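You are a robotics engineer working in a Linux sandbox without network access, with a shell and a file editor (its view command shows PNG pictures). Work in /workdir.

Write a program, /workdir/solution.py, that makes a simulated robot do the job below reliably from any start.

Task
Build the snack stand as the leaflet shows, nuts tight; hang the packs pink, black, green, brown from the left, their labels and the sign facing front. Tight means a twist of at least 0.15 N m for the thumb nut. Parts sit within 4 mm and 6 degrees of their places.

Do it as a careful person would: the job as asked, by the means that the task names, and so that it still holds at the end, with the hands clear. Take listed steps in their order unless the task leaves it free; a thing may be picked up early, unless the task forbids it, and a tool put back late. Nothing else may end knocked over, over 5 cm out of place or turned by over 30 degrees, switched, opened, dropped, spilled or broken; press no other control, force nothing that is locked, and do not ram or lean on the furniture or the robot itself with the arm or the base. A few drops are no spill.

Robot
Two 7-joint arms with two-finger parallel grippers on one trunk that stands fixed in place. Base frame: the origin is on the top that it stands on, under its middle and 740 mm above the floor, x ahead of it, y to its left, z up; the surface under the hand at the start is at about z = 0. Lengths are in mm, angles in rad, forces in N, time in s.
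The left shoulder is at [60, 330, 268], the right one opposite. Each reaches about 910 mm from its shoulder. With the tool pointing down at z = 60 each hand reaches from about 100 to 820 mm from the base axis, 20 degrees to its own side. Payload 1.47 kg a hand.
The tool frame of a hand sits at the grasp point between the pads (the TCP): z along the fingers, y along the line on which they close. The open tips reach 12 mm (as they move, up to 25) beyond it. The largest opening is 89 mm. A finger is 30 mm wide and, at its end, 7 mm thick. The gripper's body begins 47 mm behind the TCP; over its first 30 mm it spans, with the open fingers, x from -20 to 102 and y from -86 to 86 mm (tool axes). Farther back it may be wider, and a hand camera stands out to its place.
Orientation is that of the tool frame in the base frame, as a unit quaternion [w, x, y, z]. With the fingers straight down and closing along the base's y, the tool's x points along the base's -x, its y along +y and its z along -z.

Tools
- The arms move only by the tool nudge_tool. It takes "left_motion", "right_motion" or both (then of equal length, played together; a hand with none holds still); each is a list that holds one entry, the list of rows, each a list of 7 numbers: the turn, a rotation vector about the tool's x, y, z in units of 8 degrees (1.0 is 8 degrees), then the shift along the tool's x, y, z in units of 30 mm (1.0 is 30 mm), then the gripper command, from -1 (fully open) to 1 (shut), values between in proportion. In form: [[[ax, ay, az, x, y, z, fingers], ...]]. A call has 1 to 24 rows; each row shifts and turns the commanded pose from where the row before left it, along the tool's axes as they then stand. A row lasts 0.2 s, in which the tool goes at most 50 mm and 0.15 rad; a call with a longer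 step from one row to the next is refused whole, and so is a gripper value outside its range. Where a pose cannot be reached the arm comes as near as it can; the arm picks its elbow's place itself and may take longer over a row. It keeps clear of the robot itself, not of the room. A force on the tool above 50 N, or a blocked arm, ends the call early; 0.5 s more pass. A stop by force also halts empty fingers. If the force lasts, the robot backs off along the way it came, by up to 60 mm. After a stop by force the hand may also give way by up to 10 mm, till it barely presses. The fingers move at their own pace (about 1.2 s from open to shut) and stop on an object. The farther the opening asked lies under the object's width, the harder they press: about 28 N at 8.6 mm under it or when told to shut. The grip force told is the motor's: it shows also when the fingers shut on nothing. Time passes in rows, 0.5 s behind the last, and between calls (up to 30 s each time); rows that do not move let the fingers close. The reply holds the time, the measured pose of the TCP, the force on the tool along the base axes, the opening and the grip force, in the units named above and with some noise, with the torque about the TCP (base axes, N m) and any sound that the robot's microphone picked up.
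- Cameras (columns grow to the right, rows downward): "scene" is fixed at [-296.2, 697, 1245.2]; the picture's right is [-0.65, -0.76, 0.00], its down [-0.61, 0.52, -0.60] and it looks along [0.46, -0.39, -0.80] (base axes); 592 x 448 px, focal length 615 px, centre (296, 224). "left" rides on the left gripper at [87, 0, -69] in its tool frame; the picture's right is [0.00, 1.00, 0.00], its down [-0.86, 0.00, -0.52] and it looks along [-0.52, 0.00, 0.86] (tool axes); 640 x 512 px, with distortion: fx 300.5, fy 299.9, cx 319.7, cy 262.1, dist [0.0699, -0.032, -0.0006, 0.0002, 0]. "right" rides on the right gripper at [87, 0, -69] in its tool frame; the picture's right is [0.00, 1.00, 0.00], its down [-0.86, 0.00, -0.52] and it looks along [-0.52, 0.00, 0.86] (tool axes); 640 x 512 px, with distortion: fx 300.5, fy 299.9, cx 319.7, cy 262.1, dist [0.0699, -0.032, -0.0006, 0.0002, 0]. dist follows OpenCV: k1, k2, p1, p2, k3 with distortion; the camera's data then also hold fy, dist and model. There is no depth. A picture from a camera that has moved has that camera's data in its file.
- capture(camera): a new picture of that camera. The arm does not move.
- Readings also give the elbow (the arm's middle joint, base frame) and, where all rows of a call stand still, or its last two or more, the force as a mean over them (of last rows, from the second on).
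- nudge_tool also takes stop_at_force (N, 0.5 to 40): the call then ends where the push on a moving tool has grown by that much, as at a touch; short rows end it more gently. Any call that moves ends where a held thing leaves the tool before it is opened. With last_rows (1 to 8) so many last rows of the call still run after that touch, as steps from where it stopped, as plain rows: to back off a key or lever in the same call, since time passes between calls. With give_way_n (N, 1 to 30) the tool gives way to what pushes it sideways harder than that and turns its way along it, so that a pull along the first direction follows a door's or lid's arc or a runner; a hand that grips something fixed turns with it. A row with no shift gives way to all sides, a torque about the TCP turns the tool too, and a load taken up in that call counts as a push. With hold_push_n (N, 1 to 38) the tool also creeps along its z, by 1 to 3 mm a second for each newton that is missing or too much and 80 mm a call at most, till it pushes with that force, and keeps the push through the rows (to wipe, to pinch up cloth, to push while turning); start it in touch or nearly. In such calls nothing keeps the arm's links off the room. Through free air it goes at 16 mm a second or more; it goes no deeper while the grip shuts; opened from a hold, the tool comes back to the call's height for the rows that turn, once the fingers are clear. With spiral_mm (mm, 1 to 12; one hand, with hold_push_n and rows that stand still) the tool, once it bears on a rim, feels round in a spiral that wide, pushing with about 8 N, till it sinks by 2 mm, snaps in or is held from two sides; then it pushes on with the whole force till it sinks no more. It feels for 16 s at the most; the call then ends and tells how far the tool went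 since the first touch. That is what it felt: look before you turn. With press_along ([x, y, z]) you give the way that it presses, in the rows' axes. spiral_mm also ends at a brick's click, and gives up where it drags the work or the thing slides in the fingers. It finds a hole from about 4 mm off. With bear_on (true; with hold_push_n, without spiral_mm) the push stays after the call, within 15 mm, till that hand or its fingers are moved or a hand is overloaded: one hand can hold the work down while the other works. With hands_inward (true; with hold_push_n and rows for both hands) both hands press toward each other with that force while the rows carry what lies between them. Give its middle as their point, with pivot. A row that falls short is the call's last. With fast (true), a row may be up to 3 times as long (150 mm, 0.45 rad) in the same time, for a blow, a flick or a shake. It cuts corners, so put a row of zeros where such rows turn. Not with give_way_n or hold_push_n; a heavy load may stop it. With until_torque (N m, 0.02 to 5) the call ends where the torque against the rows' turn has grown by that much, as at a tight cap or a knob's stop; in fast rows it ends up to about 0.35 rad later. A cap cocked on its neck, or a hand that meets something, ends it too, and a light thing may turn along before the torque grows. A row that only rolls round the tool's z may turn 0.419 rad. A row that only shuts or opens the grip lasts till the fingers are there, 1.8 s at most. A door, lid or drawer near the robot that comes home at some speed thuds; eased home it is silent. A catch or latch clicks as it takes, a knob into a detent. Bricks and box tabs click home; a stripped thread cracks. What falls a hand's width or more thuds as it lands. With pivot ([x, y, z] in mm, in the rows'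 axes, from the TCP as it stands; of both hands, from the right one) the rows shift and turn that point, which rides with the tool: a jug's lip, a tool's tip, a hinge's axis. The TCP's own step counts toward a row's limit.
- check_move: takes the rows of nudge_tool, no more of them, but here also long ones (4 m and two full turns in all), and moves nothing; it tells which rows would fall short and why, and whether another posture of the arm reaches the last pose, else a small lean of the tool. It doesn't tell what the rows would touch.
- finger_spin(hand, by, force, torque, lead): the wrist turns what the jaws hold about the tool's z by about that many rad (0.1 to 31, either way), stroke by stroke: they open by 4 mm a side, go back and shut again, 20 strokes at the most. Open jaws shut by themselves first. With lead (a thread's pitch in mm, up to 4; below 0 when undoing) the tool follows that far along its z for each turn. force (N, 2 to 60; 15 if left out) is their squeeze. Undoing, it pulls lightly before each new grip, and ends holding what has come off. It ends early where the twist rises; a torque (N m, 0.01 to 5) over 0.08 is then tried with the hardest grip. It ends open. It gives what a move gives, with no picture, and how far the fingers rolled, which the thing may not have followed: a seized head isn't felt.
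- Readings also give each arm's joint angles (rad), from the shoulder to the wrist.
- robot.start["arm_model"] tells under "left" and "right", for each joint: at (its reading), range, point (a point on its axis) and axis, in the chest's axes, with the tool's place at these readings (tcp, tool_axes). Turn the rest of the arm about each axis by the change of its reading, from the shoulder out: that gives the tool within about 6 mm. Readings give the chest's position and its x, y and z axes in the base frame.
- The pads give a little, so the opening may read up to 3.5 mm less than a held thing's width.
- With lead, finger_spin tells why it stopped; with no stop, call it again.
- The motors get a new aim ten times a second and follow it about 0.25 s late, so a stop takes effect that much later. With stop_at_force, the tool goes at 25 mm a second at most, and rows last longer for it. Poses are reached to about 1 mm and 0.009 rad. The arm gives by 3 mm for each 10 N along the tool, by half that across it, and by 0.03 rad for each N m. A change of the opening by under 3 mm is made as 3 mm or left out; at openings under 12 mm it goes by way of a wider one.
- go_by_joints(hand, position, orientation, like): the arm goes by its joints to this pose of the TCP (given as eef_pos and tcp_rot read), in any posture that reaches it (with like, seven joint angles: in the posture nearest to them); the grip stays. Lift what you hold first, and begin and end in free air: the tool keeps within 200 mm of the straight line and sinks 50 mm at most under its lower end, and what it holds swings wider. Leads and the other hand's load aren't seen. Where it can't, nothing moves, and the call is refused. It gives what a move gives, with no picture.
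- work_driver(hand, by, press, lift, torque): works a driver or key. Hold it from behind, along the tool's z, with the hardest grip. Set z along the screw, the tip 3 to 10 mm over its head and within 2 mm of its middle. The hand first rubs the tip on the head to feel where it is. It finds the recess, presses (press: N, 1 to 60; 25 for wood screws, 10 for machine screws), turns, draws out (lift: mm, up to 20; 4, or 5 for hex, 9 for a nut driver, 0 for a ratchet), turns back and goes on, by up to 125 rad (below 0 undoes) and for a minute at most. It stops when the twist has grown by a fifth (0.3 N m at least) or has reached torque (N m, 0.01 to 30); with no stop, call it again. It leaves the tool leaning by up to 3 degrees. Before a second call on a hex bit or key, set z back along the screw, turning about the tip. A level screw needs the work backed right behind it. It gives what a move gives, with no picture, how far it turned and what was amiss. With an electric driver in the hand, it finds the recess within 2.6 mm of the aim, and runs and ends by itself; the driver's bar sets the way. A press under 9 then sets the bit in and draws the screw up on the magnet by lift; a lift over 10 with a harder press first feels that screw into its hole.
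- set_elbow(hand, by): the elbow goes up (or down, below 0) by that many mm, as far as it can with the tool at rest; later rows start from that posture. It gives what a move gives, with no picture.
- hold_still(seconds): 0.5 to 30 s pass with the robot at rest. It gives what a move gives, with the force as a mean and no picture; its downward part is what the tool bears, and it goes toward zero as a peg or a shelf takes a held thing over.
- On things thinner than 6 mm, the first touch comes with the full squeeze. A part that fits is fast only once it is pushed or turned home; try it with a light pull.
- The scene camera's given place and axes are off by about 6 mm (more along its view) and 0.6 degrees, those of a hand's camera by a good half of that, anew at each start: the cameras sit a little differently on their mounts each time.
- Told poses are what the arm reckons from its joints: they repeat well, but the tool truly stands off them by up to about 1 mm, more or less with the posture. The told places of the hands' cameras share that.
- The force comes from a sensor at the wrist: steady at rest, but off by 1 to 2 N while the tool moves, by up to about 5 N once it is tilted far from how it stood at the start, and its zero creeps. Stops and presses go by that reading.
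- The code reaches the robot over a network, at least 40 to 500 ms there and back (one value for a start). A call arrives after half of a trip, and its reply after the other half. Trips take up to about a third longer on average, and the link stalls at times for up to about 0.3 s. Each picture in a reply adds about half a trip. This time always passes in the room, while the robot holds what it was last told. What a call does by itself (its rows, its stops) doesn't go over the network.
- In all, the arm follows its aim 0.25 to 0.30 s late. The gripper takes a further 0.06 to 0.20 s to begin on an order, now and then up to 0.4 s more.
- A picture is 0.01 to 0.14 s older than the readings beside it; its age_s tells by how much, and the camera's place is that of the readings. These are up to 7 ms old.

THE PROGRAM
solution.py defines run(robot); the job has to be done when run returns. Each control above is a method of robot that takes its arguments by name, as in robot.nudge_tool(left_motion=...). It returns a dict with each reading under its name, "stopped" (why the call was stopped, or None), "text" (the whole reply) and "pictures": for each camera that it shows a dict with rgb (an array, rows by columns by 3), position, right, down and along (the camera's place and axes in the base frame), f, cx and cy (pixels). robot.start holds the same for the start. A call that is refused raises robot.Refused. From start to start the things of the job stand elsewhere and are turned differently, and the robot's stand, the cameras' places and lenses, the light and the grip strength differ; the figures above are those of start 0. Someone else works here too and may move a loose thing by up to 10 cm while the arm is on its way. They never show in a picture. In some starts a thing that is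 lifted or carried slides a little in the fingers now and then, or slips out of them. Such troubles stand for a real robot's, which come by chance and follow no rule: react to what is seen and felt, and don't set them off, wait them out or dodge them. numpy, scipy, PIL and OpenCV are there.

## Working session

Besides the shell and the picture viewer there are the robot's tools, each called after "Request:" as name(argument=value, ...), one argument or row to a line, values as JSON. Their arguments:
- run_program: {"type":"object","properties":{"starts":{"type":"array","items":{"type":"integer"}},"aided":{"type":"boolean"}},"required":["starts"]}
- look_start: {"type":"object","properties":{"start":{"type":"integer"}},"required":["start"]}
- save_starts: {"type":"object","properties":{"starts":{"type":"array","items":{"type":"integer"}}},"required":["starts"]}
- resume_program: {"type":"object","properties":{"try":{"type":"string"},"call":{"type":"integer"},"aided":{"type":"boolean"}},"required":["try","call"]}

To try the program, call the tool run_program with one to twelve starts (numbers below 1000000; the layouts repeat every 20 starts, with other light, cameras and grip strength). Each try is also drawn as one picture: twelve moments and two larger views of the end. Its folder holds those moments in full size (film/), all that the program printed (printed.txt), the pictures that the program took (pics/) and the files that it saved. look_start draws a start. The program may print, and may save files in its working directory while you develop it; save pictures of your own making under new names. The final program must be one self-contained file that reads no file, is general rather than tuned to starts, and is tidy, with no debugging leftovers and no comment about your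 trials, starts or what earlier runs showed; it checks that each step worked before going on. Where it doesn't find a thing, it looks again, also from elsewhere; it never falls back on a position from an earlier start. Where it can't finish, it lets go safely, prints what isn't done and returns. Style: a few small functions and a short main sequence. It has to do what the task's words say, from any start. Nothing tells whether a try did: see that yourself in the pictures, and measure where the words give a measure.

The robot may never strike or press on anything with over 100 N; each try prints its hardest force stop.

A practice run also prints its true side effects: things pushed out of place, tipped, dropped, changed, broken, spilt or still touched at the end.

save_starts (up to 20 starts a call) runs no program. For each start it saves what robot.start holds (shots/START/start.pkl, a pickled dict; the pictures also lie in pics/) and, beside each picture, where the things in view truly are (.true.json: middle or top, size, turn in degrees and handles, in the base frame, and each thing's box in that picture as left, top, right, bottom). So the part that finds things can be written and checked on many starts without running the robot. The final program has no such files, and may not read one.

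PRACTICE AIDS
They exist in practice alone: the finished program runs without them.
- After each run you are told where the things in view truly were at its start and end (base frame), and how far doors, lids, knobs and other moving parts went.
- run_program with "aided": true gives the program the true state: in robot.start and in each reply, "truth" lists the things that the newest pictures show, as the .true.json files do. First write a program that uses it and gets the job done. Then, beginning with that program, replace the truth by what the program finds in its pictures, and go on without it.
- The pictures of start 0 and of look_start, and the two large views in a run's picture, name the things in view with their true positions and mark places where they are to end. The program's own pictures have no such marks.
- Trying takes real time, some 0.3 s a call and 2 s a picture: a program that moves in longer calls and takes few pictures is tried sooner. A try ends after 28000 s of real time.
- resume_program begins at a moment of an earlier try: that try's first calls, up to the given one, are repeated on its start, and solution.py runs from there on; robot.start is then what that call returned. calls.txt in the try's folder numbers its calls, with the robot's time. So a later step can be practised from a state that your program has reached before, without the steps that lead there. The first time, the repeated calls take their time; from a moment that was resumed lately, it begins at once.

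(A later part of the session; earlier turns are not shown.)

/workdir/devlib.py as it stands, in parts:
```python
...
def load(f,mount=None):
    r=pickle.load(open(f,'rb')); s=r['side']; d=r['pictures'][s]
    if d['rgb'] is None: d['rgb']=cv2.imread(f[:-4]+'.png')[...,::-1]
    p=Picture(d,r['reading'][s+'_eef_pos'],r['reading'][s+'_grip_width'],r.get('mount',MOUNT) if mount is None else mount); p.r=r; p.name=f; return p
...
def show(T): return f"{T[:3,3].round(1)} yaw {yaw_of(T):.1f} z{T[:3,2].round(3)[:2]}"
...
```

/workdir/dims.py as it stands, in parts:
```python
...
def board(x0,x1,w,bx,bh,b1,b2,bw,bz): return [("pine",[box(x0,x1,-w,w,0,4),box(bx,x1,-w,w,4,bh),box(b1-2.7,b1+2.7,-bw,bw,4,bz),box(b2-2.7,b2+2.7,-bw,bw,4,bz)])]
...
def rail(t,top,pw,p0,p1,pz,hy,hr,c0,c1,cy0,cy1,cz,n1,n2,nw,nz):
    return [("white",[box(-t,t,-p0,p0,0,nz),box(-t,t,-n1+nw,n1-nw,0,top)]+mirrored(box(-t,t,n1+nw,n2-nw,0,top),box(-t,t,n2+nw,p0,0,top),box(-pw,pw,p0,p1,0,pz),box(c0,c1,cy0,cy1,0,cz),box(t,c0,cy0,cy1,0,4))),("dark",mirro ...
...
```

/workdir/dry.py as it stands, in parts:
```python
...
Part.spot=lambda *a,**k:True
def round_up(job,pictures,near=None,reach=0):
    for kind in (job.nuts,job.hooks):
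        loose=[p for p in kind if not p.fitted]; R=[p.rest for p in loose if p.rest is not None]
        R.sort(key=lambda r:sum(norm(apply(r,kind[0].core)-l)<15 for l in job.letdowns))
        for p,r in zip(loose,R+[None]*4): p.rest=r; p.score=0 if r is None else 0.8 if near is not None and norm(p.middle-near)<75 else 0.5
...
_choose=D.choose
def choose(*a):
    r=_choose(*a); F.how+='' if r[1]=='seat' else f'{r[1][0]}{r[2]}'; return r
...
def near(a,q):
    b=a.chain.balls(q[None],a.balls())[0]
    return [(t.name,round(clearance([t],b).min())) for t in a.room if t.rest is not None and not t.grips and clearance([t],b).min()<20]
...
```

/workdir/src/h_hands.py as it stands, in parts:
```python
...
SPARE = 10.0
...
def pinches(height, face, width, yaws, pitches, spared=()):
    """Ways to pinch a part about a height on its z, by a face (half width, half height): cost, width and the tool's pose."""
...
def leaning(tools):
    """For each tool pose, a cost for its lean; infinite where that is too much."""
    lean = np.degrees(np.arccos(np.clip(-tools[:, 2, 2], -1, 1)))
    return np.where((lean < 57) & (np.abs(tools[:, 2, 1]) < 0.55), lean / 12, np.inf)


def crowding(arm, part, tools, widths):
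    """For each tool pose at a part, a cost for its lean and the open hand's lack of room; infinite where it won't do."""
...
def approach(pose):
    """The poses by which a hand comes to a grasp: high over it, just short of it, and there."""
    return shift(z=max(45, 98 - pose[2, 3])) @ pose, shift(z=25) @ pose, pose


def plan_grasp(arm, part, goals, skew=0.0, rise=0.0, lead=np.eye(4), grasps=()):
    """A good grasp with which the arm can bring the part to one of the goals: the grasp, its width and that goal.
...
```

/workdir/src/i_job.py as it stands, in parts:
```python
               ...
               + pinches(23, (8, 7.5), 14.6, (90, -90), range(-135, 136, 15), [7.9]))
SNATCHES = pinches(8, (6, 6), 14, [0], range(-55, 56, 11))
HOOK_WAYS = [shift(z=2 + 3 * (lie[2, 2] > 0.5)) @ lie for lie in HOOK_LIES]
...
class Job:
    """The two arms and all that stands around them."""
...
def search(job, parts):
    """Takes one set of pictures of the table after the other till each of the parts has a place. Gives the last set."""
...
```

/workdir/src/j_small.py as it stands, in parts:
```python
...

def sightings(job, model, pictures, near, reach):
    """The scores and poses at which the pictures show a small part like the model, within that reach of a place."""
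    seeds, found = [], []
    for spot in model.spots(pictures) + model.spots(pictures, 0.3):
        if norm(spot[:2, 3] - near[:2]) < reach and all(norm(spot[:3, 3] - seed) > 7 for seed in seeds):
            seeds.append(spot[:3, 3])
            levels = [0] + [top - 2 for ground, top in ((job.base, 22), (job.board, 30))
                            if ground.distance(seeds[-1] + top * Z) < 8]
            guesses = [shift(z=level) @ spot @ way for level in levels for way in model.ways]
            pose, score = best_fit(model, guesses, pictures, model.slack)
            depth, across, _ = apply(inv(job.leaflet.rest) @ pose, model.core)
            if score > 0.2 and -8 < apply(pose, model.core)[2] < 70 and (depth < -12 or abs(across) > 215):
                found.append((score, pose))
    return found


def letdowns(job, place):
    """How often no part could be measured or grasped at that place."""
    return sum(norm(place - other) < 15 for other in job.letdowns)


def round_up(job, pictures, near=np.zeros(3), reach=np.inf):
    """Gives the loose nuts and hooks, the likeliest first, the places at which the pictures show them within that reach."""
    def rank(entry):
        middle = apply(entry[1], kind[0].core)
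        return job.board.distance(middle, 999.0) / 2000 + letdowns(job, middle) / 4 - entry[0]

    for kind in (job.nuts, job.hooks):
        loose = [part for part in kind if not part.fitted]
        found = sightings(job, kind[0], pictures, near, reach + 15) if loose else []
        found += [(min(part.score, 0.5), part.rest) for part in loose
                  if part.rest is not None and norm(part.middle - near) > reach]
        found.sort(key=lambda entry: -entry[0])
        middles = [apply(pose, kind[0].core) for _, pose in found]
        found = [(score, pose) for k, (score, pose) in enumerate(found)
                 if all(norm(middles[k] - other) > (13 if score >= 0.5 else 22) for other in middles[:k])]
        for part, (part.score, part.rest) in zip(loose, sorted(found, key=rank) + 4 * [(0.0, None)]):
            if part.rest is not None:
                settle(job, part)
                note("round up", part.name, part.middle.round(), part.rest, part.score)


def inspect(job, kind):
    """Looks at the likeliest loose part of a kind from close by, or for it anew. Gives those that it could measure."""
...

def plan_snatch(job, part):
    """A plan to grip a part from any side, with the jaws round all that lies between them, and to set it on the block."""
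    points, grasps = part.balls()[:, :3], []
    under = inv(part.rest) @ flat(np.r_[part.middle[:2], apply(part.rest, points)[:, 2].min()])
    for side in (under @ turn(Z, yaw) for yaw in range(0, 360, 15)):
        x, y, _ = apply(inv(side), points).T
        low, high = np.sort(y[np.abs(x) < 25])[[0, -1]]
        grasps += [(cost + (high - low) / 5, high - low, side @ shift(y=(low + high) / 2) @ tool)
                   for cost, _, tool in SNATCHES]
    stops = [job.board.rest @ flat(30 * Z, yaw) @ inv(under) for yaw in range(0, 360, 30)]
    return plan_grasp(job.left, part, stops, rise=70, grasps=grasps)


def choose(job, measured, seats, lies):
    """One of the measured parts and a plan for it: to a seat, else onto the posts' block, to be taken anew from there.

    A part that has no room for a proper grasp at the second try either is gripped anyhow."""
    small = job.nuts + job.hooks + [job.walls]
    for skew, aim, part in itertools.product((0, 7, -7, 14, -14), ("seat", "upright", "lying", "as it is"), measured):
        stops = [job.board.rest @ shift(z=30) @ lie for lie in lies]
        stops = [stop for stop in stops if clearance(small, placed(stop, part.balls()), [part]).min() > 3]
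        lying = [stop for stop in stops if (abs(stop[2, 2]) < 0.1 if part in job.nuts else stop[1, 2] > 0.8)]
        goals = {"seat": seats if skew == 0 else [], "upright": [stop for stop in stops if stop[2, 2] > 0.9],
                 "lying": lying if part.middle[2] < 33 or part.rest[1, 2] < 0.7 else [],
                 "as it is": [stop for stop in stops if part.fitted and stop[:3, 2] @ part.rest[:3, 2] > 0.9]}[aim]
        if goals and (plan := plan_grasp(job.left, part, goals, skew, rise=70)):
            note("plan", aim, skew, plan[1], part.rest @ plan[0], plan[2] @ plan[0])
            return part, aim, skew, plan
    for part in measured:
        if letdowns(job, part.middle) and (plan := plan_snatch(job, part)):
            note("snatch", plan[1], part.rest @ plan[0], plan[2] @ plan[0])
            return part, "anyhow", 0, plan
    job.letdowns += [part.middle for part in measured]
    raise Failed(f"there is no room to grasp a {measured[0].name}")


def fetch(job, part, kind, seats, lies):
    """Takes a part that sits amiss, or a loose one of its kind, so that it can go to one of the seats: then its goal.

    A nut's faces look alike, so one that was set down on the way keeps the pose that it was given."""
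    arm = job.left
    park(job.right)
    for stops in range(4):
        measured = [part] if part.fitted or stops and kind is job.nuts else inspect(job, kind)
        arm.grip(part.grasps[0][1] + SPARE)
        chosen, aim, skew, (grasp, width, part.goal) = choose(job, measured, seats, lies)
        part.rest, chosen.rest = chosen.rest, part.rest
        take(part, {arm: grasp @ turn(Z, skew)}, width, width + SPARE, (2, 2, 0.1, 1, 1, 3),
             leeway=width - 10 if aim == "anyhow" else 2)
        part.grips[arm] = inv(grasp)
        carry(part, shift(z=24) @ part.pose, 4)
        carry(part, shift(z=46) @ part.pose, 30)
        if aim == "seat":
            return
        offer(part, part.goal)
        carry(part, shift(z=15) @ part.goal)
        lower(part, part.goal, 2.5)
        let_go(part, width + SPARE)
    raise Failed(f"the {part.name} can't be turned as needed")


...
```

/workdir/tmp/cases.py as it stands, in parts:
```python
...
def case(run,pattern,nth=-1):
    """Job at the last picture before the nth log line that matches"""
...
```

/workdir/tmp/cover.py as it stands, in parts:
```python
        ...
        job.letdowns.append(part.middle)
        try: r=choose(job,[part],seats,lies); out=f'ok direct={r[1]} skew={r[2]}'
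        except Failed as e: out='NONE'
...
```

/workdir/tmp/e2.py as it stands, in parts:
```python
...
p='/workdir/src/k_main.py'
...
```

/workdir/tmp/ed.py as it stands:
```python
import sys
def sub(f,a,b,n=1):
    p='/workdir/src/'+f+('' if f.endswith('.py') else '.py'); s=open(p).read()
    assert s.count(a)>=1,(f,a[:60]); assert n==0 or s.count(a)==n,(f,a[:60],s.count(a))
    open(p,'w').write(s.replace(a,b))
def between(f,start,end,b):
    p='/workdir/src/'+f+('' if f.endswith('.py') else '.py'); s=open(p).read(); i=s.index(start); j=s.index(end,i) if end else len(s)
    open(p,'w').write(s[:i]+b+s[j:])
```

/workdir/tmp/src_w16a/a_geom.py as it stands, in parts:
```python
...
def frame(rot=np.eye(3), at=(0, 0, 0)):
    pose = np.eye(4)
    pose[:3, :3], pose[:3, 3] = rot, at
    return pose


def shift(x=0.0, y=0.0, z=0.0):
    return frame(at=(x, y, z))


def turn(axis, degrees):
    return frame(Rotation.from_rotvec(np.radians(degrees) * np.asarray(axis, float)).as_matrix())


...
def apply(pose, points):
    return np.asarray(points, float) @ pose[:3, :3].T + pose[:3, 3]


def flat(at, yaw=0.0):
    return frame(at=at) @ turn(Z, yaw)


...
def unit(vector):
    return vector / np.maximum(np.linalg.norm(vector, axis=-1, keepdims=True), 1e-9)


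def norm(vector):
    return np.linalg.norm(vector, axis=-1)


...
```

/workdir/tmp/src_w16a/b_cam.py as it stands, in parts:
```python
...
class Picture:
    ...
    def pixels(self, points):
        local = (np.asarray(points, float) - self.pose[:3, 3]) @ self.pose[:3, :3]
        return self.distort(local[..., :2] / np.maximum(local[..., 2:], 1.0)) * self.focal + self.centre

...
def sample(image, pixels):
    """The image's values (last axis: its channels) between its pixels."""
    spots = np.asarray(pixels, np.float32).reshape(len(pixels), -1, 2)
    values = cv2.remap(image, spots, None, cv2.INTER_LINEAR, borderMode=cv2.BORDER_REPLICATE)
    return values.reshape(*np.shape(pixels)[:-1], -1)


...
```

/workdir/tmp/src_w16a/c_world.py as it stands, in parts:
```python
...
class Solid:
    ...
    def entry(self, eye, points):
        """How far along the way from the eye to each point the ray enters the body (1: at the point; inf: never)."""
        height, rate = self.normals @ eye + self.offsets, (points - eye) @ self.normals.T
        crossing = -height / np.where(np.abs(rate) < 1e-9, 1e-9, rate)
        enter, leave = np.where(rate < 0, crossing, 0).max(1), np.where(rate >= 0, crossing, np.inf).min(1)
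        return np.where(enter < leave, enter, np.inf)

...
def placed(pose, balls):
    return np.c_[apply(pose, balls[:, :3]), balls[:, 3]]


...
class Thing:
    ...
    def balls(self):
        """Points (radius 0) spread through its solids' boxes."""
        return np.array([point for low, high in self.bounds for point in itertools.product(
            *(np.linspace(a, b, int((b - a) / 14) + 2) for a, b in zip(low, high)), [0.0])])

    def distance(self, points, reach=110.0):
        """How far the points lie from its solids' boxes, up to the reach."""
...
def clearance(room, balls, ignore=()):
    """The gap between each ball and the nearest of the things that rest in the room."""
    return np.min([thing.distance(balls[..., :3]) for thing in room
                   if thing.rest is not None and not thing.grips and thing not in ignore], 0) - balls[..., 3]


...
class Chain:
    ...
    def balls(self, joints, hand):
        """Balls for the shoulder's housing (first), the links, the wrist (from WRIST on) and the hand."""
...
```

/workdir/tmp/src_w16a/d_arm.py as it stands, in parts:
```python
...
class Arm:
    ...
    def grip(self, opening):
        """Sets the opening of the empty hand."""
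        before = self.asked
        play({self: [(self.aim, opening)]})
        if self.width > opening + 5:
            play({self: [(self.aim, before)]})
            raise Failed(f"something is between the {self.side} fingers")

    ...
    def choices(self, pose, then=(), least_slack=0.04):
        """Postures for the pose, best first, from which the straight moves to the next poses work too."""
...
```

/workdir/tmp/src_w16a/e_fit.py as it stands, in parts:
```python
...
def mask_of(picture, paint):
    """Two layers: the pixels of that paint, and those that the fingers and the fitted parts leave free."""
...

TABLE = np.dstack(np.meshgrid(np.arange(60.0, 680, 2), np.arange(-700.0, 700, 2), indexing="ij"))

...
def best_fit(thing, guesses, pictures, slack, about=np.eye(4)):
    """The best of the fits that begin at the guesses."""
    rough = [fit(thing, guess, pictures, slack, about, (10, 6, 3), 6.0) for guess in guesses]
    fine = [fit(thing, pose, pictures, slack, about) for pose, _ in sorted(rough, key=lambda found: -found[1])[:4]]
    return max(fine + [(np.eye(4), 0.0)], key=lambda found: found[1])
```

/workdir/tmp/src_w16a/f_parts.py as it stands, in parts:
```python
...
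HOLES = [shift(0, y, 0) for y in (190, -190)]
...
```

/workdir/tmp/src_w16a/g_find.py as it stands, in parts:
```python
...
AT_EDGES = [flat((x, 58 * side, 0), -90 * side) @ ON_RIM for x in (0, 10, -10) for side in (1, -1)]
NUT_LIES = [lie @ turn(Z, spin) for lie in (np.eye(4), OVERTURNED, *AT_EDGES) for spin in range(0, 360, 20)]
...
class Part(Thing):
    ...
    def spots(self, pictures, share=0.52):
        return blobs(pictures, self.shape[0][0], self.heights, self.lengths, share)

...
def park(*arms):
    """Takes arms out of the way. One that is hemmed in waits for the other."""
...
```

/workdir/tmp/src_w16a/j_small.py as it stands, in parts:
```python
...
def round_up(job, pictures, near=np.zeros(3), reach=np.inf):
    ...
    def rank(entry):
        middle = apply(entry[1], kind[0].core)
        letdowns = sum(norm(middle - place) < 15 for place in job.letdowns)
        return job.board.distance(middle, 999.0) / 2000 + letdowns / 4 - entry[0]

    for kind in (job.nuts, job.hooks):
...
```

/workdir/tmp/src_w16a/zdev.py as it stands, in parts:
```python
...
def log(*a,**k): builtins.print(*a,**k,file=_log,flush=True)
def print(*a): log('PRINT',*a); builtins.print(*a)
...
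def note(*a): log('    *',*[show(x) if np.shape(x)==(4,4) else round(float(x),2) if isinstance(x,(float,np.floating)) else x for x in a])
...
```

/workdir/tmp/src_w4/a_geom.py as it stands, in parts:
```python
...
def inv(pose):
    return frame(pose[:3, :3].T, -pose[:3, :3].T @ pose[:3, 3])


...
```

```bash
cd /workdir; cp -r src tmp/src_w17a; cat > tmp/e1.py <<'E'
from ed import *
sub('e_fit','''TABLE = np.dstack(''','''def painted(thing, pose, pictures):
    """The share of the thing's body at which, for that pose, the pictures have its paint."""
    paint, solids = thing.shape[0]
    points = apply(pose, np.vstack([(2 * solid.corners + solid.middle) / 3 for solid in solids]))
    found, free = sum(sample(mask_of(picture, paint), picture.pixels(points)).sum(0) for picture in pictures)
    return found / max(free, 1)


TABLE = np.dstack(''')
E
PYTHONPATH=tmp python tmp/e1.py; ls runs | cut -d_ -f1 | uniq -c | tail -25 | tr '\n' ' '
cat > tmp/share.py <<'E'
import re
from devlib import *
rows=[]; J=Job(_R) if False else None
import devlib
J=Job(devlib._R)
runs=sorted(glob.glob('runs/056_start*')+glob.glob('runs/034_start*'))
for run in runs[int(sys.argv[1])::2]:
    pics=[];fresh=True;P=None
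    for l in open(run+'/log.txt'):
        if m:=re.search(r'picture (\d+[lr])',l):
            if not fresh: pics=[];fresh=True;P=None
            pics.append(m.group(1))
        elif ' check ' in l or 'in hand' in l or 'pack spot' in l or l.startswith('=='): fresh=False
        elif 'round up' in l:
            fresh=False
            kind='nut' if 'nut' in l else 'hook'
            v=list(map(float,re.findall(r'-?\d+\.?\d*',l.split('[',1)[1])))
            if len(v)<10: continue
            mid,at,yaw,zz,score=np.array(v[:3]),np.array(v[3:6]),v[6],np.array(v[7:9]),v[9]
            if score==0.5: continue
            z=np.r_[zz,np.sqrt(max(0,1-zz@zz))*np.sign(mid[2]-at[2]+1e-6)]; x=unit(np.cross(z,(0.3,0.5,0.8)))
            if kind=='hook':
                h=np.array([np.cos(np.radians(yaw)),np.sin(np.radians(yaw)),0]); x=unit(h-z*(h@z)) if abs(h@z)<0.8 else x
            pose=frame(np.c_[x,np.cross(z,x),z],at)
            try: P=P or [load(f'{run}/{n}.pkl') for n in pics[-7:]]
            except Exception as e: continue
            T=[t['centre'] for p in P for t in ((p.r.get('truth') or {}).get('things',[]) if isinstance(p.r.get('truth'),dict) else (p.r.get('truth') or [])) if kind in t['name']]
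            true=bool(T) and norm(np.array(T)-mid).min()<(9 if kind=='nut' else 30)
            rows.append((kind=='hook',true,score,painted(J.nuts[0] if kind=='nut' else J.hooks[0],pose,P),len(P),int(run[-3:]),*mid))
np.save(f'tmp/share{sys.argv[1]}.npy',np.array(rows))
E
(./py tmp/share.py 0 & ./py tmp/share.py 1; wait); cat > tmp/s.py <<'E'
from devlib import *
R=np.vstack([np.load(f'tmp/share{k}.npy') for k in(0,1)])
for h in (0,1):
  for t in (1,0):
    A=R[(R[:,0]==h)&(R[:,1]==t)&(R[:,2]>0.45)]; print('hook' if h else 'nut',t,len(A),np.percentile(A[:,3],(0,1,2,5,10,50,90,98,100)) if len(A) else '')
    if t: print(A[np.argsort(A[:,3])[:6]])
E
./py tmp/s.py
```

```text
     10 032      12 033      12 034       1 035      12 036      12 037      12 038       1 039       1 040      12 041       6 042       1 043       1 044       1 045       1 046       1 047       1 048       1 049       1 050       1 051       1 052      12 053       4 054      12 055      12 056 nut 1 146 [0.07 0.35 0.46 0.51 0.62 0.95 1.   1.   1.  ]
[[  0.     1.     0.87   0.07   7.   107.   182.   389.    10.  ]
 [  0.     1.     0.87   0.26   7.   199.   224.   416.    15.  ]
 [  0.     1.     0.84   0.45   7.   110.   169.   329.    11.  ]
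 [  0.     1.     0.73   0.46   3.   113.   437.    84.    18.  ]
 [  0.     1.     0.85   0.49   7.   110.   186.   286.    11.  ]
 [  0.     1.     0.84   0.51   6.   185.   185.   357.    11.  ]]
nut 0 97 [0.   0.   0.   0.02 0.04 0.14 0.42 0.62 0.74]
hook 1 775 [0.   0.06 0.08 0.13 0.2  0.45 0.82 0.91 1.  ]
[[  1.     1.     0.47   0.     3.   102.   493.   107.    24.  ]
 [  1.     1.     0.73   0.03   6.   116.   408.   233.    39.  ]
 [  1.     1.     0.82   0.03   3.   116.   408.   234.    40.  ]
 [  1.     1.     0.81   0.04   3.   116.   408.   169.    39.  ]
 [  1.     1.     0.81   0.04   3.   116.   408.   234.    39.  ]
 [  1.     1.     0.79   0.05   6.   116.   408.   234.    40.  ]]
hook 0 19 [0.   0.   0.   0.   0.   0.25 0.79 0.81 0.81]
```

```bash
cd /workdir; grep -n "round up hook \[408\. *23[34]" -B4 runs/056_start116/log.txt | cut -c1-160 | head -20
```

```text
330-  #216 r go_by t473.5 p[ 300.9 -260.5  378.7] y-139.9 z[0.214 0.177] w88.8/0 F[ 0.1 -0.6  0.8] M[0.07 0.04 0.03] [ 0.2 -1.  -0.   2.4  0.1  1.5 -0.5]   
331-  #217 picture 217r
332-  #218 r go_by t476.5 p[ 159.9 -329.9  599.5] y119.9 z[0.003 0.001] w88.8/0 F[ 0.2 -0.6  0.7] M[0.08 0.05 0.01] [-0.  -0.6  0.   1.3  0.   2.4  1. ]   
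333-    * round up thumb nut [245.  48.  12.] [239.5  47.6  12.7] y-179.9 z[0.99  0.003] 0.57
334:    * round up hook [408. 234.  39.] [411.2 234.1  24.4] y91.0 z[-0.202 -0.016] 0.81
--
341-  #222 l go_by t516.8 p[245.2  46.9 164.8] y49.9 z[0.098 0.116] w88.8/0 F[-1.2 -0.4 -0.9] M[ 0.08 -0.19 -0.02] [ 1.  -0.3  0.   2.6 -0.2  1.  -1.1]   
342-  #223 picture 223l
343-    * round up hook [332. 172.  37.] [330.3 175.4  22.4] y-87.7 z[ 0.092 -0.231] 0.5
344-    * round up hook [408. 170.  36.] [405.1 172.3  51. ] y-92.5 z[ 0.175 -0.12 ] 0.5
345:    * round up hook [408. 234.  39.] [411.2 234.1  24.4] y91.0 z[-0.202 -0.016] 0.5
--
406-  #273 r go_by t650.4 p[ 159.4 -329.5  600.4] y119.8 z[0.001 0.002] w88.8/0 F[ 0.2 -0.5  0.6] M[0.07 0.03 0.  ] [-0.3 -0.7  0.1  1.3  0.1  2.5  0.9]   
407-    * round up thumb nut [326. 106.  12.] [325.3 100.1  12.6] y-94.4 z[0.068 0.982] 0.53
408-    * round up hook [333. 170.  26.] [333.2 170.2  10.8] y0.7 z[-0.02  -0.012] 0.8
409-    * round up hook [407. 171.  46.] [410.6 169.6  30.7] y-91.8 z[-0.212  0.098] 0.77
410:    * round up hook [408. 234.  40.] [411.2 234.2  25. ] y90.8 z[-0.22  -0.027] 0.77
--
417-  #279 l go_by t691.7 p[311.8 183.8 205.2] y-80.0 z[ 0.069 -0.395] w88.8/0 F[ 0.1 -0.1  0.5] M[ 0.05  0.02 -0.02] [ 0.3 -0.8 -0.   2.8  0.4  1.   1.8]   
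418-  #280 picture 280l
```

```bash
cd /workdir; cat > tmp/e1.py <<'E'
from ed import *
between('j_small','def sightings(','def round_up(','''def sightings(job, loose, pictures, near, reach):
    """The scores and poses at which the pictures show small parts like the loose ones, within that reach of a place."""
    model, seeds, found = loose[0], [], []
    starts = [[part.rest] for part in loose if part.rest is not None and norm(part.middle - near) < reach]
    for spot in model.spots(pictures) + model.spots(pictures, 0.3):
        if norm(spot[:2, 3] - near[:2]) < reach and all(norm(spot[:3, 3] - seed) > 7 for seed in seeds):
            seeds.append(spot[:3, 3])
            levels = [0] + [top - 2 for ground, top in ((job.base, 22), (job.board, 30))
                            if ground.distance(seeds[-1] + top * Z) < 8]
            starts.append([shift(z=level) @ spot @ way for level in levels for way in model.ways])
    for pose, score in (best_fit(model, guesses, pictures, model.slack) for guesses in starts):
        if model in job.nuts:  # shadows have their outline too
            score *= min(1, 0.5 + painted(model, pose, pictures))
        depth, across, _ = apply(inv(job.leaflet.rest) @ pose, model.core)
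        if score > 0.2 and -8 < apply(pose, model.core)[2] < 70 and (depth < -12 or abs(across) > 215):
            found.append((score, pose))
    return found


''')
sub('j_small','''        return job.board.distance(middle, 999.0) / 2000 + letdowns(job, middle) / 4 - entry[0]
''','''        letdowns = sum(norm(middle - place) < 15 for place in job.letdowns)
        return job.board.distance(middle, 999.0) / 2000 + letdowns / 4 - entry[0]
''')
sub('j_small','sightings(job, kind[0], pictures','sightings(job, loose, pictures')
between('j_small','def plan_snatch(','def choose(','''def plan_snatch(job, arm, part):
    """A plan to grip a part from any side, with the jaws round all that lies between them, and to set it on the block."""
    points, middle, grasps = part.balls()[:, :3], inv(part.rest) @ flat(part.middle), []
    for side in (middle @ turn(Z, yaw) for yaw in range(0, 360, 15)):
        x, y, z = apply(inv(side), points).T
        low, high = np.sort(y[np.abs(x) < 25])[[0, -1]]
        grasps += [(cost + (high - low) / 5, high - low, side @ shift(y=(low + high) / 2) @ tool)
                   for cost, _, tool in SNATCHES]
    stops = [job.board.rest @ flat((30 - z.min()) * Z, yaw) @ inv(middle) for yaw in range(0, 360, 30)]
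    return plan_grasp(arm, part, stops, rise=70, grasps=grasps)


''')
sub('i_job','SNATCHES = pinches(8, (6, 6)','SNATCHES = pinches(2, (6, 6)')
sub('j_small','''    A part that has no room for a proper grasp at the second try either is gripped anyhow."""''','''    A part that has no room for a proper grasp is gripped anyhow, by either hand."""''')
sub('j_small','''            return part, aim, skew, plan
    for part in measured:
        if letdowns(job, part.middle) and (plan := plan_snatch(job, part)):
            note("snatch", plan[1], part.rest @ plan[0], plan[2] @ plan[0])
            return part, "anyhow", 0, plan
''','''            return job.left, part, aim, skew, plan
    for arm, part in itertools.product(job.arms, measured):
        park(arm.other)
        if plan := plan_snatch(job, arm, part):
            note("snatch", arm.side, plan[1], part.rest @ plan[0], plan[2] @ plan[0])
            return arm, part, "anyhow", 0, plan
''')
sub('j_small','''    arm = job.left
    park(job.right)
    for stops in range(4):
        measured = [part] if part.fitted or stops and kind is job.nuts else inspect(job, kind)
        arm.grip(part.grasps[0][1] + SPARE)
        chosen, aim, skew,''','''    for stops in range(5):
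        park(job.right)
        measured = [part] if part.fitted or stops and kind is job.nuts else inspect(job, kind)
        job.left.grip(part.grasps[0][1] + SPARE)
        arm, chosen, aim, skew,''')
E
PYTHONPATH=tmp python tmp/e1.py; grep -n "choose" -B3 -A10 dry.py | head -60; grep -n "PRINT\|plan \|snatch\|DROP" runs/056_start107/log.txt | cut -c1-190 | head -50
```

```text
32-        R.sort(key=lambda r:sum(norm(apply(r,kind[0].core)-l)<15 for l in job.letdowns))
33-        for p,r in zip(loose,R+[None]*4): p.rest=r; p.score=0 if r is None else 0.8 if near is not None and norm(p.middle-near)<75 else 0.5
34-D.round_up=round_up
35:_choose=D.choose
36:def choose(*a):
37:    r=_choose(*a); F.how+='' if r[1]=='seat' else f'{r[1][0]}{r[2]}'; return r
38:D.choose=choose
39-D.fit=lambda thing,prior,*a,**k:(prior,1)
40-D.regard=lambda arm,part,pictures=None:[None]
41-D.feel_height=lambda *a:None
42-_take=D.take
43-def take(part,grasps,width,*a,**k): F.W=width; F.g=[part.pose@g for g in grasps.values()][0]; _take(part,grasps,width,*a,**k)
44-D.take=take
45-_lower=D.lower
46-def lower(part,goal,force):
47-    if 'pack' in part.name: return 7
48-    _lower(part,goal,0); return 0
177:    * plan seat 0 25.6 [184.7 398.   31.6] y69.4 z[-0.119 -0.384] [278.2 166.  219.2] y-83.7 z[-0.043  0.401]
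214:    * plan seat 0 25.6 [181.3 245.3  31.9] y-162.2 z[-0.209  0.113] [ 251.8 -206.4  222.6] y76.2 z[0.045 0.199]
226:DROP thumb nut [391. 210. 247.]
229:PRINT thumb nut: it slipped from the left hand
283:    * plan seat 0 25.6 [387.2 204.2  26.7] y91.6 z[-0.    -0.019] [ 252.2 -204.5  219.4] y76.2 z[-0.004 -0.003]
325:PRINT thumb nut: the thumb nut doesn't sit as it should
366:    * plan lying 0 25.6 [ 255.8 -197.4  216.9] y-120.0 z[-0.354 -0.612] [411.4 407.5  50.8] y90.1 z[ 0.001 -0.707]
386:    * plan lying 0 25.6 [411.  370.5  58.3] y90.1 z[-0.001  0.809] [411.4 370.7  58.7] y90.1 z[-0.001  0.809]
406:    * plan lying 0 25.6 [410.8 370.8  58.4] y90.1 z[-0.001  0.809] [411.4 370.7  58.7] y90.1 z[-0.001  0.809]
425:    * plan lying 0 25.6 [411.2 370.4  58.4] y90.1 z[-0.001  0.809] [411.4 370.7  58.7] y90.1 z[-0.001  0.809]
443:PRINT thumb nut: the thumb nut can't be turned as needed
497:    * plan seat 0 25.6 [406.6 400.8  56.6] y-89.2 z[ 0.014 -0.808] [ 255.9 -189.6  217.8] y76.0 z[-0.138 -0.573]
541:PRINT thumb nut: the thumb nut doesn't sit as it should
580:    * plan lying 0 25.6 [ 255.3 -197.6  216.9] y-120.0 z[-0.354 -0.612] [411.8 407.3  50.9] y90.0 z[ 0.    -0.707]
602:    * plan lying 0 25.6 [411.8 370.5  58.5] y90.0 z[-0.     0.809] [411.8 370.5  58.8] y90.0 z[-0.     0.809]
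621:    * plan lying 0 25.6 [411.5 369.4  58.8] y90.0 z[-0.     0.809] [411.8 369.3  59.6] y90.0 z[-0.     0.809]
640:    * plan lying 0 25.6 [411.7 369.4  58.4] y90.0 z[-0.     0.809] [411.8 369.3  59.6] y90.0 z[-0.     0.809]
658:PRINT thumb nut: the thumb nut can't be turned as needed
851:PRINT thumb nut: a thumb nut is not to be found
860:PRINT GAVE UP 4 the thumb nut could not be fitted
```

```bash
cd /workdir; grep -n "PRINT\|plan \|snatch\|DROP" runs/056_start110/log.txt | cut -c1-170 | head -40; n=$(grep -n "PRINT.*no free way" runs/056_start110/log.txt | head -1 | cut -d: -f1); sed -n "$((n-12)),$((n+8))p" runs/056_start110/log.txt | cut -c1-200
```

```text
179:    * plan seat 0 25.6 [176.9 330.3  34.2] y15.3 z[-0.397 -0.095] [261.1 193.  220.6] y-64.0 z[-0.178  0.363]
212:    * plan seat 0 25.6 [190.7 285.5  34. ] y-10.2 z[-0.397  0.062] [ 229.2 -182.7  221.6] y-124.1 z[0.224 0.335]
228:DROP thumb nut [217. -79. 264.]
231:PRINT thumb nut: it slipped from the left hand
327:    * plan seat 0 25.6 [205.9 -61.3  52. ] y144.9 z[ 0.336 -0.232] [ 229.2 -182.7  221.6] y-124.1 z[0.224 0.335]
343:PRINT thumb nut: there is no free way for the thumb nut
345:PRINT thumb nut: there is no free way for the thumb nut
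358:PRINT thumb nut: the left arm finds no free way back
422:    * plan seat 0 25.6 [204.6 -64.7  52. ] y-169.9 z[0.418 0.07 ] [ 229.2 -182.7  221.6] y-124.1 z[0.224 0.335]
424:PRINT thumb nut: the left hand can't reach the thumb nut
607:PRINT thumb nut: a thumb nut is not to be found
616:PRINT GAVE UP 4 the thumb nut could not be fitted
  #208 l go_by t493.8 p[332.1   2.7 285.7] y82.3 z[0.184 0.065] w36.0/0 F[-0.1 -0.2  0.3] M[ 0.04 -0.01  0.02] [ 1.2 -0.2 -0.2  2.1 -0.2  1.2 -0.6]   
  #209 l go_by t495.8 p[206.7  -8.3 285. ] y-9.8 z[ 0.358 -0.179] w36.0/0 F[-0.6 -0.4  0.2] M[ 0.07 -0.08  0.04] [ 1.7 -0.6 -0.3  2.5 -0.6  1.1 -1.7]   
  #210 l go_by t497.1 p[197.8  32.2 185.4] y-14.3 z[ 0.387 -0.17 ] w36.0/0 F[-0.7 -0.2  0.3] M[ 0.05 -0.07  0.04] [ 1.3 -0.7  0.   2.8 -0.5  0.7 -1.8]   
  #211 l go_by t498.3 p[194.1 -22.  130. ] y-18.2 z[ 0.378 -0.182] w36.0/0 F[-0.5 -0.3  0. ] M[ 0.05 -0.06  0.04] [ 1.3 -0.3 -0.   2.7 -0.7  0.5 -1.6]   
  #212 l go_by t499.4 p[206.3 -61.1  97.4] y-35.1 z[ 0.338 -0.229] w36.0/0 F[-0.5 -0.3  0.2] M[ 0.07 -0.06  0.03] [ 1.3 -0.1 -0.1  2.6 -0.8  0.3 -1.7]   
  #213 picture 213l
    * thumb nut check [208.8 -64.   22.2] y45.5 z[-0.002 -0.001] 0.86 [-0.67   0.101 -0.006  0.005  0.054  0.527]
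  #214 l nudge5 t501.3 p[205.7 -61.4  77. ] y-34.5 z[ 0.34 -0.23] w36.0/0 F[-0.4 -0.2  0.2] M[ 0.04 -0.05  0.04]  {'stop_at_force': 6}  
  #215 l nudge9 t503.7 p[205.2 -61.5  51.8] y-34.5 z[ 0.34 -0.23] w36.0/0 F[-0.5 -0.2  0.5] M[ 0.04 -0.04  0.04]  {'stop_at_force': 6}  
  #216 l nudge1 t505.2 p[205.2 -61.7  52. ] y-34.5 z[ 0.34 -0.23] w26.0/28 F[-0.3 -0.4  0.8] M[ 0.04 -0.02  0.04]    
  #217 l nudge7 t507.2 p[205.4 -61.2  75.9] y-34.7 z[ 0.34  -0.231] w26.0/28 F[-0.5 -0.2  0.1] M[ 0.04 -0.05  0.03]    
  #218 l nudge2 t508.3 p[204.8 -61.1 122.3] y-34.7 z[ 0.34  -0.229] w26.0/28 F[-0.3 -0.1  0.2] M[ 0.04 -0.02  0.02]    
PRINT thumb nut: there is no free way for the thumb nut
  #219 l nudge12 t539.0 p[205.1 -61.7 167.1] y-34.5 z[ 0.34 -0.23] w26.0/28 F[-0.5 -0.3  0.2] M[ 0.05 -0.05  0.04]  {'stop_at_force': 12}  
PRINT thumb nut: there is no free way for the thumb nut
  #220 l nudge12 t564.5 p[205.1 -61.6 211.8] y-34.5 z[ 0.34 -0.23] w26.0/28 F[-0.6 -0.3  0.1] M[ 0.05 -0.07  0.05]  {'stop_at_force': 12}  
  #221 l go_by t565.9 p[195.4 -24.3 175.9] y-34.1 z[ 0.352 -0.23 ] w26.0/29 F[-0.3 -0.6  0.3] M[ 0.1  -0.02  0.05] [ 1.4 -0.4 -0.1  2.7 -0.6  0.6 -2. ]   
  #222 l go_by t567.1 p[205.2 -62.3 111.8] y-34.6 z[ 0.339 -0.228] w26.0/29 F[-0.7 -0.4  0.2] M[ 0.07 -0.08  0.06] [ 1.3 -0.1 -0.1  2.6 -0.8  0.4 -1.8]   
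  #223 picture 223l
    * thumb nut in hand [209.2 -64.9  81.4] y45.5 z[-0.006  0.002] 0.76 [-0.261  0.006  0.785 -0.    -0.278 -0.013]
  #224 l nudge1 t568.1 p[204.9 -61.2 113. ] y-34.6 z[ 0.339 -0.228] w26.0/28 F[-0.6 -0.4  0.2] M[ 0.08 -0.06  0.05]    
```

```bash
cd /workdir; sed -i "s/F.how+='' if r\[1\]=='seat' else f'{r\[1\]\[0\]}{r\[2\]}'/F.how+='' if r[2]=='seat' else f'{r[2][0]}{r[3]}'/" dry.py; sed -i "s/direct={r\[1\]} skew={r\[2\]}/direct={r[2]} {r[0].side} skew={r[3]}/; /job.letdowns.append/d" tmp/cover.py; sed -n 366,392p runs/056_start107/log.txt | cut -c1-175
```

```text
    * plan lying 0 25.6 [ 255.8 -197.4  216.9] y-120.0 z[-0.354 -0.612] [411.4 407.5  50.8] y90.1 z[ 0.001 -0.707]
  #237 l nudge1 t552.9 p[160.1 329.8 600.1] y-119.9 z[-0.002 -0.004] w35.5/0 F[0.  0.2 0.2] M[-0.03  0.    0.  ]    
  #238 l go_by t557.1 p[ 255.9 -197.9  261.9] y60.2 z[-0.352 -0.61 ] w35.5/0 F[ 0.3 -0.2 -0.1] M[-0.01  0.04  0.  ] [ 0.9  0.1  0.1  2.1  1.   0.8 -1.7] UNLIKE [ 1.1  0.1 -0.1
  #239 picture 239l
    * thumb nut check [ 252.2 -204.1  197.9] y-0.2 z[-0. -0.] 0.69 [ 0.457 -0.259  0.001 -0.004 -0.02   0.185]
  #240 l nudge5 t559.0 p[ 255.6 -197.8  241.2] y60.3 z[-0.352 -0.61 ] w35.5/0 F[-0.2  0.   0. ] M[-0.03 -0.01  0.06]  {'stop_at_force': 6}  
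  #241 l nudge9 t561.4 p[ 255.9 -197.4  215.8] y60.3 z[-0.352 -0.61 ] w35.5/0 F[-0.2 -0.2 -0.2] M[-0.03  0.    0.05]  {'stop_at_force': 6}  
  #242 l nudge1 t562.6 p[ 256.2 -197.5  216.1] y59.8 z[-0.358 -0.606] w25.4/22 F[ 0.   0.  -0.2] M[-0.07  0.02  0.03]    
  #243 l nudge6 t564.5 p[ 256.8 -197.3  240.4] y59.8 z[-0.358 -0.606] w25.4/22 F[-0.1  0.  -0.5] M[-0.07  0.02  0.04]    
  #244 l nudge2 t565.5 p[ 255.9 -197.7  286.4] y59.7 z[-0.356 -0.609] w25.4/22 F[ 0.1  0.1 -0.5] M[-0.07  0.05  0.03]    
  #245 l go_by t569.8 p[411.3 382.  218.4] y-90.1 z[-0.001 -0.706] w25.4/22 F[ 0.  -0.1 -0.4] M[-0.03  0.    0.03] [-0.4 -0.1 -0.1  2.3  0.6  1.5  0.8]   
  #246 l go_by t570.9 p[411.6 381.6  97.9] y-90.1 z[ 0.001 -0.707] w25.4/22 F[0.  0.4 0. ] M[-0.04  0.03  0.02] [-0.4  0.2 -0.1  2.4  0.7  1.2  0.6]   
  #247 picture 247l
    * thumb nut in hand [411.6 362.3  90.5] y179.6 z[-0. -1.] 0.65 [-0.431 -0.041 -0.083  0.081 -0.676  0.048]
    * thumb nut slid? [411.5 362.   90.6] y-177.5 z[ 0.003 -0.997] 0.65 0.68 [-2.386 -0.137 -0.604 -0.072  4.106 -0.034]
  #248 l nudge3 t573.4 p[411.2 407.7  65.8] y-90.2 z[ 0.003 -0.7  ] w25.4/22 F[-0.1 -0.2 -0.4] M[-0.03 -0.01  0.05]    
  #249 l nudge17 t577.6 p[411.  407.5  50. ] y-90.2 z[ 0.003 -0.7  ] w25.4/22 F[-0.3  0.   0.2] M[-0.03 -0.02  0.06]  {'stop_at_force': 2.5} stopped in row 17 (left hand): the
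  #250 l nudge1 t578.6 p[410.9 407.5  50. ] y-90.2 z[ 0.003 -0.7  ] w35.5/0 F[-0.6  0.   0.1] M[-0.01 -0.05  0.09]    
  #251 l nudge6 t580.4 p[411.3 408.  110.5] y-90.3 z[ 0.005 -0.699] w35.5/0 F[ 0.   0.1 -0.1] M[-0.04  0.    0.03]    
  #252 l nudge1 t581.2 p[411.3 407.9 110.1] y-90.2 z[ 0.002 -0.699] w35.5/0 F[-0.1  0.3 -0.3] M[-0.08 -0.01  0.04]    
    * plan lying 0 25.6 [411.  370.5  58.3] y90.1 z[-0.001  0.809] [411.4 370.7  58.7] y90.1 z[-0.001  0.809]
  #253 l nudge1 t586.2 p[411.3 407.9 110.1] y-90.2 z[ 0.002 -0.699] w35.5/0 F[-0.2  0.1 -0.1] M[-0.04 -0.02  0.05]    
  #254 l go_by t589.4 p[411.4 370.7 224. ] y-89.6 z[-0.005  0.809] w35.5/0 F[0.1 0.  0. ] M[-0.01 -0.02 -0.03] [ 0.4 -0.1  0.   2.4 -0.8  1.5  2.3]   
  #255 l go_by t590.5 p[410.9 370.4 102.9] y-90.2 z[-0.002  0.811] w35.5/0 F[-0.1  0.2 -0.2] M[-0.01 -0.03 -0.04] [ 0.3  0.1  0.   2.5 -0.9  1.2  2.6]   
  #256 picture 256l
    * thumb nut check [406.7 389.6  42.3] y179.4 z[-0.006 -1.   ] 0.61 [ 3.709  2.185 -1.356  0.078  0.562  0.011]
  #257 l nudge5 t592.4 p[406.5 372.3  83.1] y-90.5 z[0.004 0.806] w35.5/0 F[0.1 0.2 0.2] M[-0.04 -0.02 -0.02]  {'stop_at_force': 6}  
```

```bash
cd /workdir; cat > tmp/c107.py <<'E'
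import sys; sys.path.insert(0,'tmp')
from cases import *
import devlib as D
job,_=case('056_start107','plan lying',1)
nut=job.nuts[1]; nut.fitted=False; arm=job.left
print(show(job.board.rest),show(job.rail.rest), show(nut.rest))
seats=[job.rail.rest @ HOLES[1] @ flat(14 * Z, yaw) for yaw in range(0, 360, 20)]
arm.reading['left_grip_width']=35.6; job.clutter.rest=shift(z=58)
for k,e in enumerate(AT_EDGES):
  for spin in (0,):
    nut.rest=job.board.rest@shift(z=30)@e@turn(Z,spin)
    print(k,show(nut.rest),nut.rest[:3,2].round(2),end=' ')
    costs,widths,grasps=map(np.array,zip(*nut.grasps)); tools=nut.rest@grasps
    usable=np.isfinite(leaning(tools)+np.min([leaning(g@grasps) for g in seats],0)); idx=np.flatnonzero(usable)
    c=crowding(arm,nut,tools[idx],widths[idx]); idx=idx[np.isfinite(c)]
    print('usable',usable.sum(),'room',len(idx))
    for i in idx[:6]:
        high,*rest=approach(tools[i]); ends=crowding(arm,nut,np.array(seats)@grasps[i],[25.6]*18)
        def reach(t):
            h,*r=approach(t); return len(arm.choices(h,r+[t],0.06))
        print('    ',show(tools[i]),'reach',reach(tools[i]),'seat room',[(j*20,round(float(ends[j]),1),reach(seats[j]@grasps[i])) for j in np.flatnonzero(np.isfinite(ends))])
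  if k==1: break
E
./py tmp/c107.py
```

```text
[411.5 324.5   0. ] yaw 0.1 z[-0.  0.] [265.5 -13.5 178.4] yaw -3.9 z[-0.  0.] [411.4 363.5  90. ] yaw -179.9 z[ 0. -1.]
0 [411.4 388.5  42.8] yaw -83.0 z[ 0. -1.] [ 0. -1.  0.] usable 432 room 31
     [411.4 361.1  58.3] yaw 90.1 z[-0.    0.81] reach 23 seat room [(np.int64(60), 3.0, 0), (np.int64(80), 3.0, 0), (np.int64(100), 3.0, 0), (np.int64(120), 3.0, 0), (np.int64(140), 3.1, 0), (np.int64(240), 4.1, 14)]
     [411.4 362.9  60.7] yaw 90.1 z[-0.    0.81] reach 22 seat room [(np.int64(60), 3.0, 0), (np.int64(80), 3.0, 0), (np.int64(100), 3.0, 0), (np.int64(120), 3.0, 0), (np.int64(140), 3.1, 0)]
     [411.4 364.1  59.8] yaw 90.1 z[-0.    0.81] reach 21 seat room [(np.int64(60), 3.0, 0), (np.int64(80), 3.0, 0), (np.int64(100), 3.0, 0), (np.int64(120), 3.0, 0), (np.int64(140), 3.2, 0)]
     [411.4 365.3  59. ] yaw 90.1 z[-0.    0.81] reach 21 seat room [(np.int64(60), 3.0, 0), (np.int64(80), 3.0, 0), (np.int64(100), 3.0, 0), (np.int64(120), 3.3, 0)]
     [411.4 364.7  63.1] yaw 90.1 z[-0.    0.81] reach 23 seat room [(np.int64(60), 3.0, 0), (np.int64(80), 3.0, 0), (np.int64(100), 3.0, 0), (np.int64(120), 3.0, 0), (np.int64(140), 3.0, 0)]
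     [411.4 365.9  62.3] yaw 90.1 z[-0.    0.81] reach 21 seat room [(np.int64(60), 3.0, 0), (np.int64(80), 3.0, 0), (np.int64(100), 3.0, 0), (np.int64(120), 3.0, 0), (np.int64(140), 3.0, 0)]
1 [411.6 260.5  42.8] yaw -83.0 z[-0.  1.] [-0.  1. -0.] usable 432 room 31
     [411.5 287.8  58.3] yaw -89.9 z[ 0.   -0.81] reach 23 seat room [(np.int64(60), 3.0, 0), (np.int64(80), 3.0, 0), (np.int64(100), 3.0, 0), (np.int64(120), 3.0, 0), (np.int64(140), 3.1, 0), (np.int64(240), 4.1, 14)]
     [411.5 286.   60.7] yaw -89.9 z[ 0.   -0.81] reach 23 seat room [(np.int64(60), 3.0, 0), (np.int64(80), 3.0, 0), (np.int64(100), 3.0, 0), (np.int64(120), 3.0, 0), (np.int64(140), 3.1, 0)]
     [411.5 284.8  59.8] yaw -89.9 z[ 0.   -0.81] reach 23 seat room [(np.int64(60), 3.0, 0), (np.int64(80), 3.0, 0), (np.int64(100), 3.0, 0), (np.int64(120), 3.0, 0), (np.int64(140), 3.2, 0)]
     [411.5 283.6  59. ] yaw -89.9 z[ 0.   -0.81] reach 23 seat room [(np.int64(60), 3.0, 0), (np.int64(80), 3.0, 0), (np.int64(100), 3.0, 0), (np.int64(120), 3.3, 0)]
     [411.5 284.3  63.2] yaw -89.9 z[ 0.   -0.81] reach 22 seat room [(np.int64(60), 3.0, 0), (np.int64(80), 3.0, 0), (np.int64(100), 3.0, 0), (np.int64(120), 3.0, 0), (np.int64(140), 3.0, 0)]
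     [411.5 283.   62.3] yaw -89.9 z[ 0.   -0.81] reach 23 seat room [(np.int64(60), 3.0, 0), (np.int64(80), 3.0, 0), (np.int64(100), 3.0, 0), (np.int64(120), 3.0, 0), (np.int64(140), 3.0, 0)]
```

```bash
cd /workdir; cat > tmp/c107.py <<'E'
import sys; sys.path.insert(0,'tmp')
from cases import *
import devlib as D
job,_=case('056_start107','plan lying',1)
nut=job.nuts[1]; nut.fitted=False; arm=job.left
seats=[job.rail.rest @ HOLES[1] @ flat(14 * Z, yaw) for yaw in range(0, 360, 20)]
arm.reading['left_grip_width']=35.6; job.clutter.rest=shift(z=58)
print([h.middle.round() for h in job.hooks if h.rest is not None])
small = job.nuts + job.hooks + [job.walls]
for spin in (0,3,6,10,14,17):
    nut.rest=job.board.rest@shift(z=30)@AT_EDGES[0]@turn(Z,spin)
    stops = [job.board.rest @ shift(z=30) @ lie for lie in NUT_LIES]
    st2 = [stop for stop in stops if clearance(small, placed(stop, nut.balls()), [nut]).min() > 3]
    up=[s for s in st2 if s[2,2]>0.9]
    a=plan_grasp(arm,nut,seats,0,rise=70); b=up and plan_grasp(arm,nut,up,0,rise=70)
    print(spin,len(stops),len(st2),len(up),a and show(a[2]@a[0]),b and show(b[2]@b[0]))
E
./py tmp/c107.py
```

```text
[array([348., 355.,  45.]), array([270., 359.,  27.]), array([333., 272.,  26.]), array([452., 257.,  16.])]
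0 144 144 18 [ 261.2 -190.1  220.3] yaw 56.0 z[-0.33 -0.49] None
3 144 144 18 None None
6 144 144 18 None None
10 144 144 18 None None
14 144 144 18 None None
17 144 144 18 None None
```

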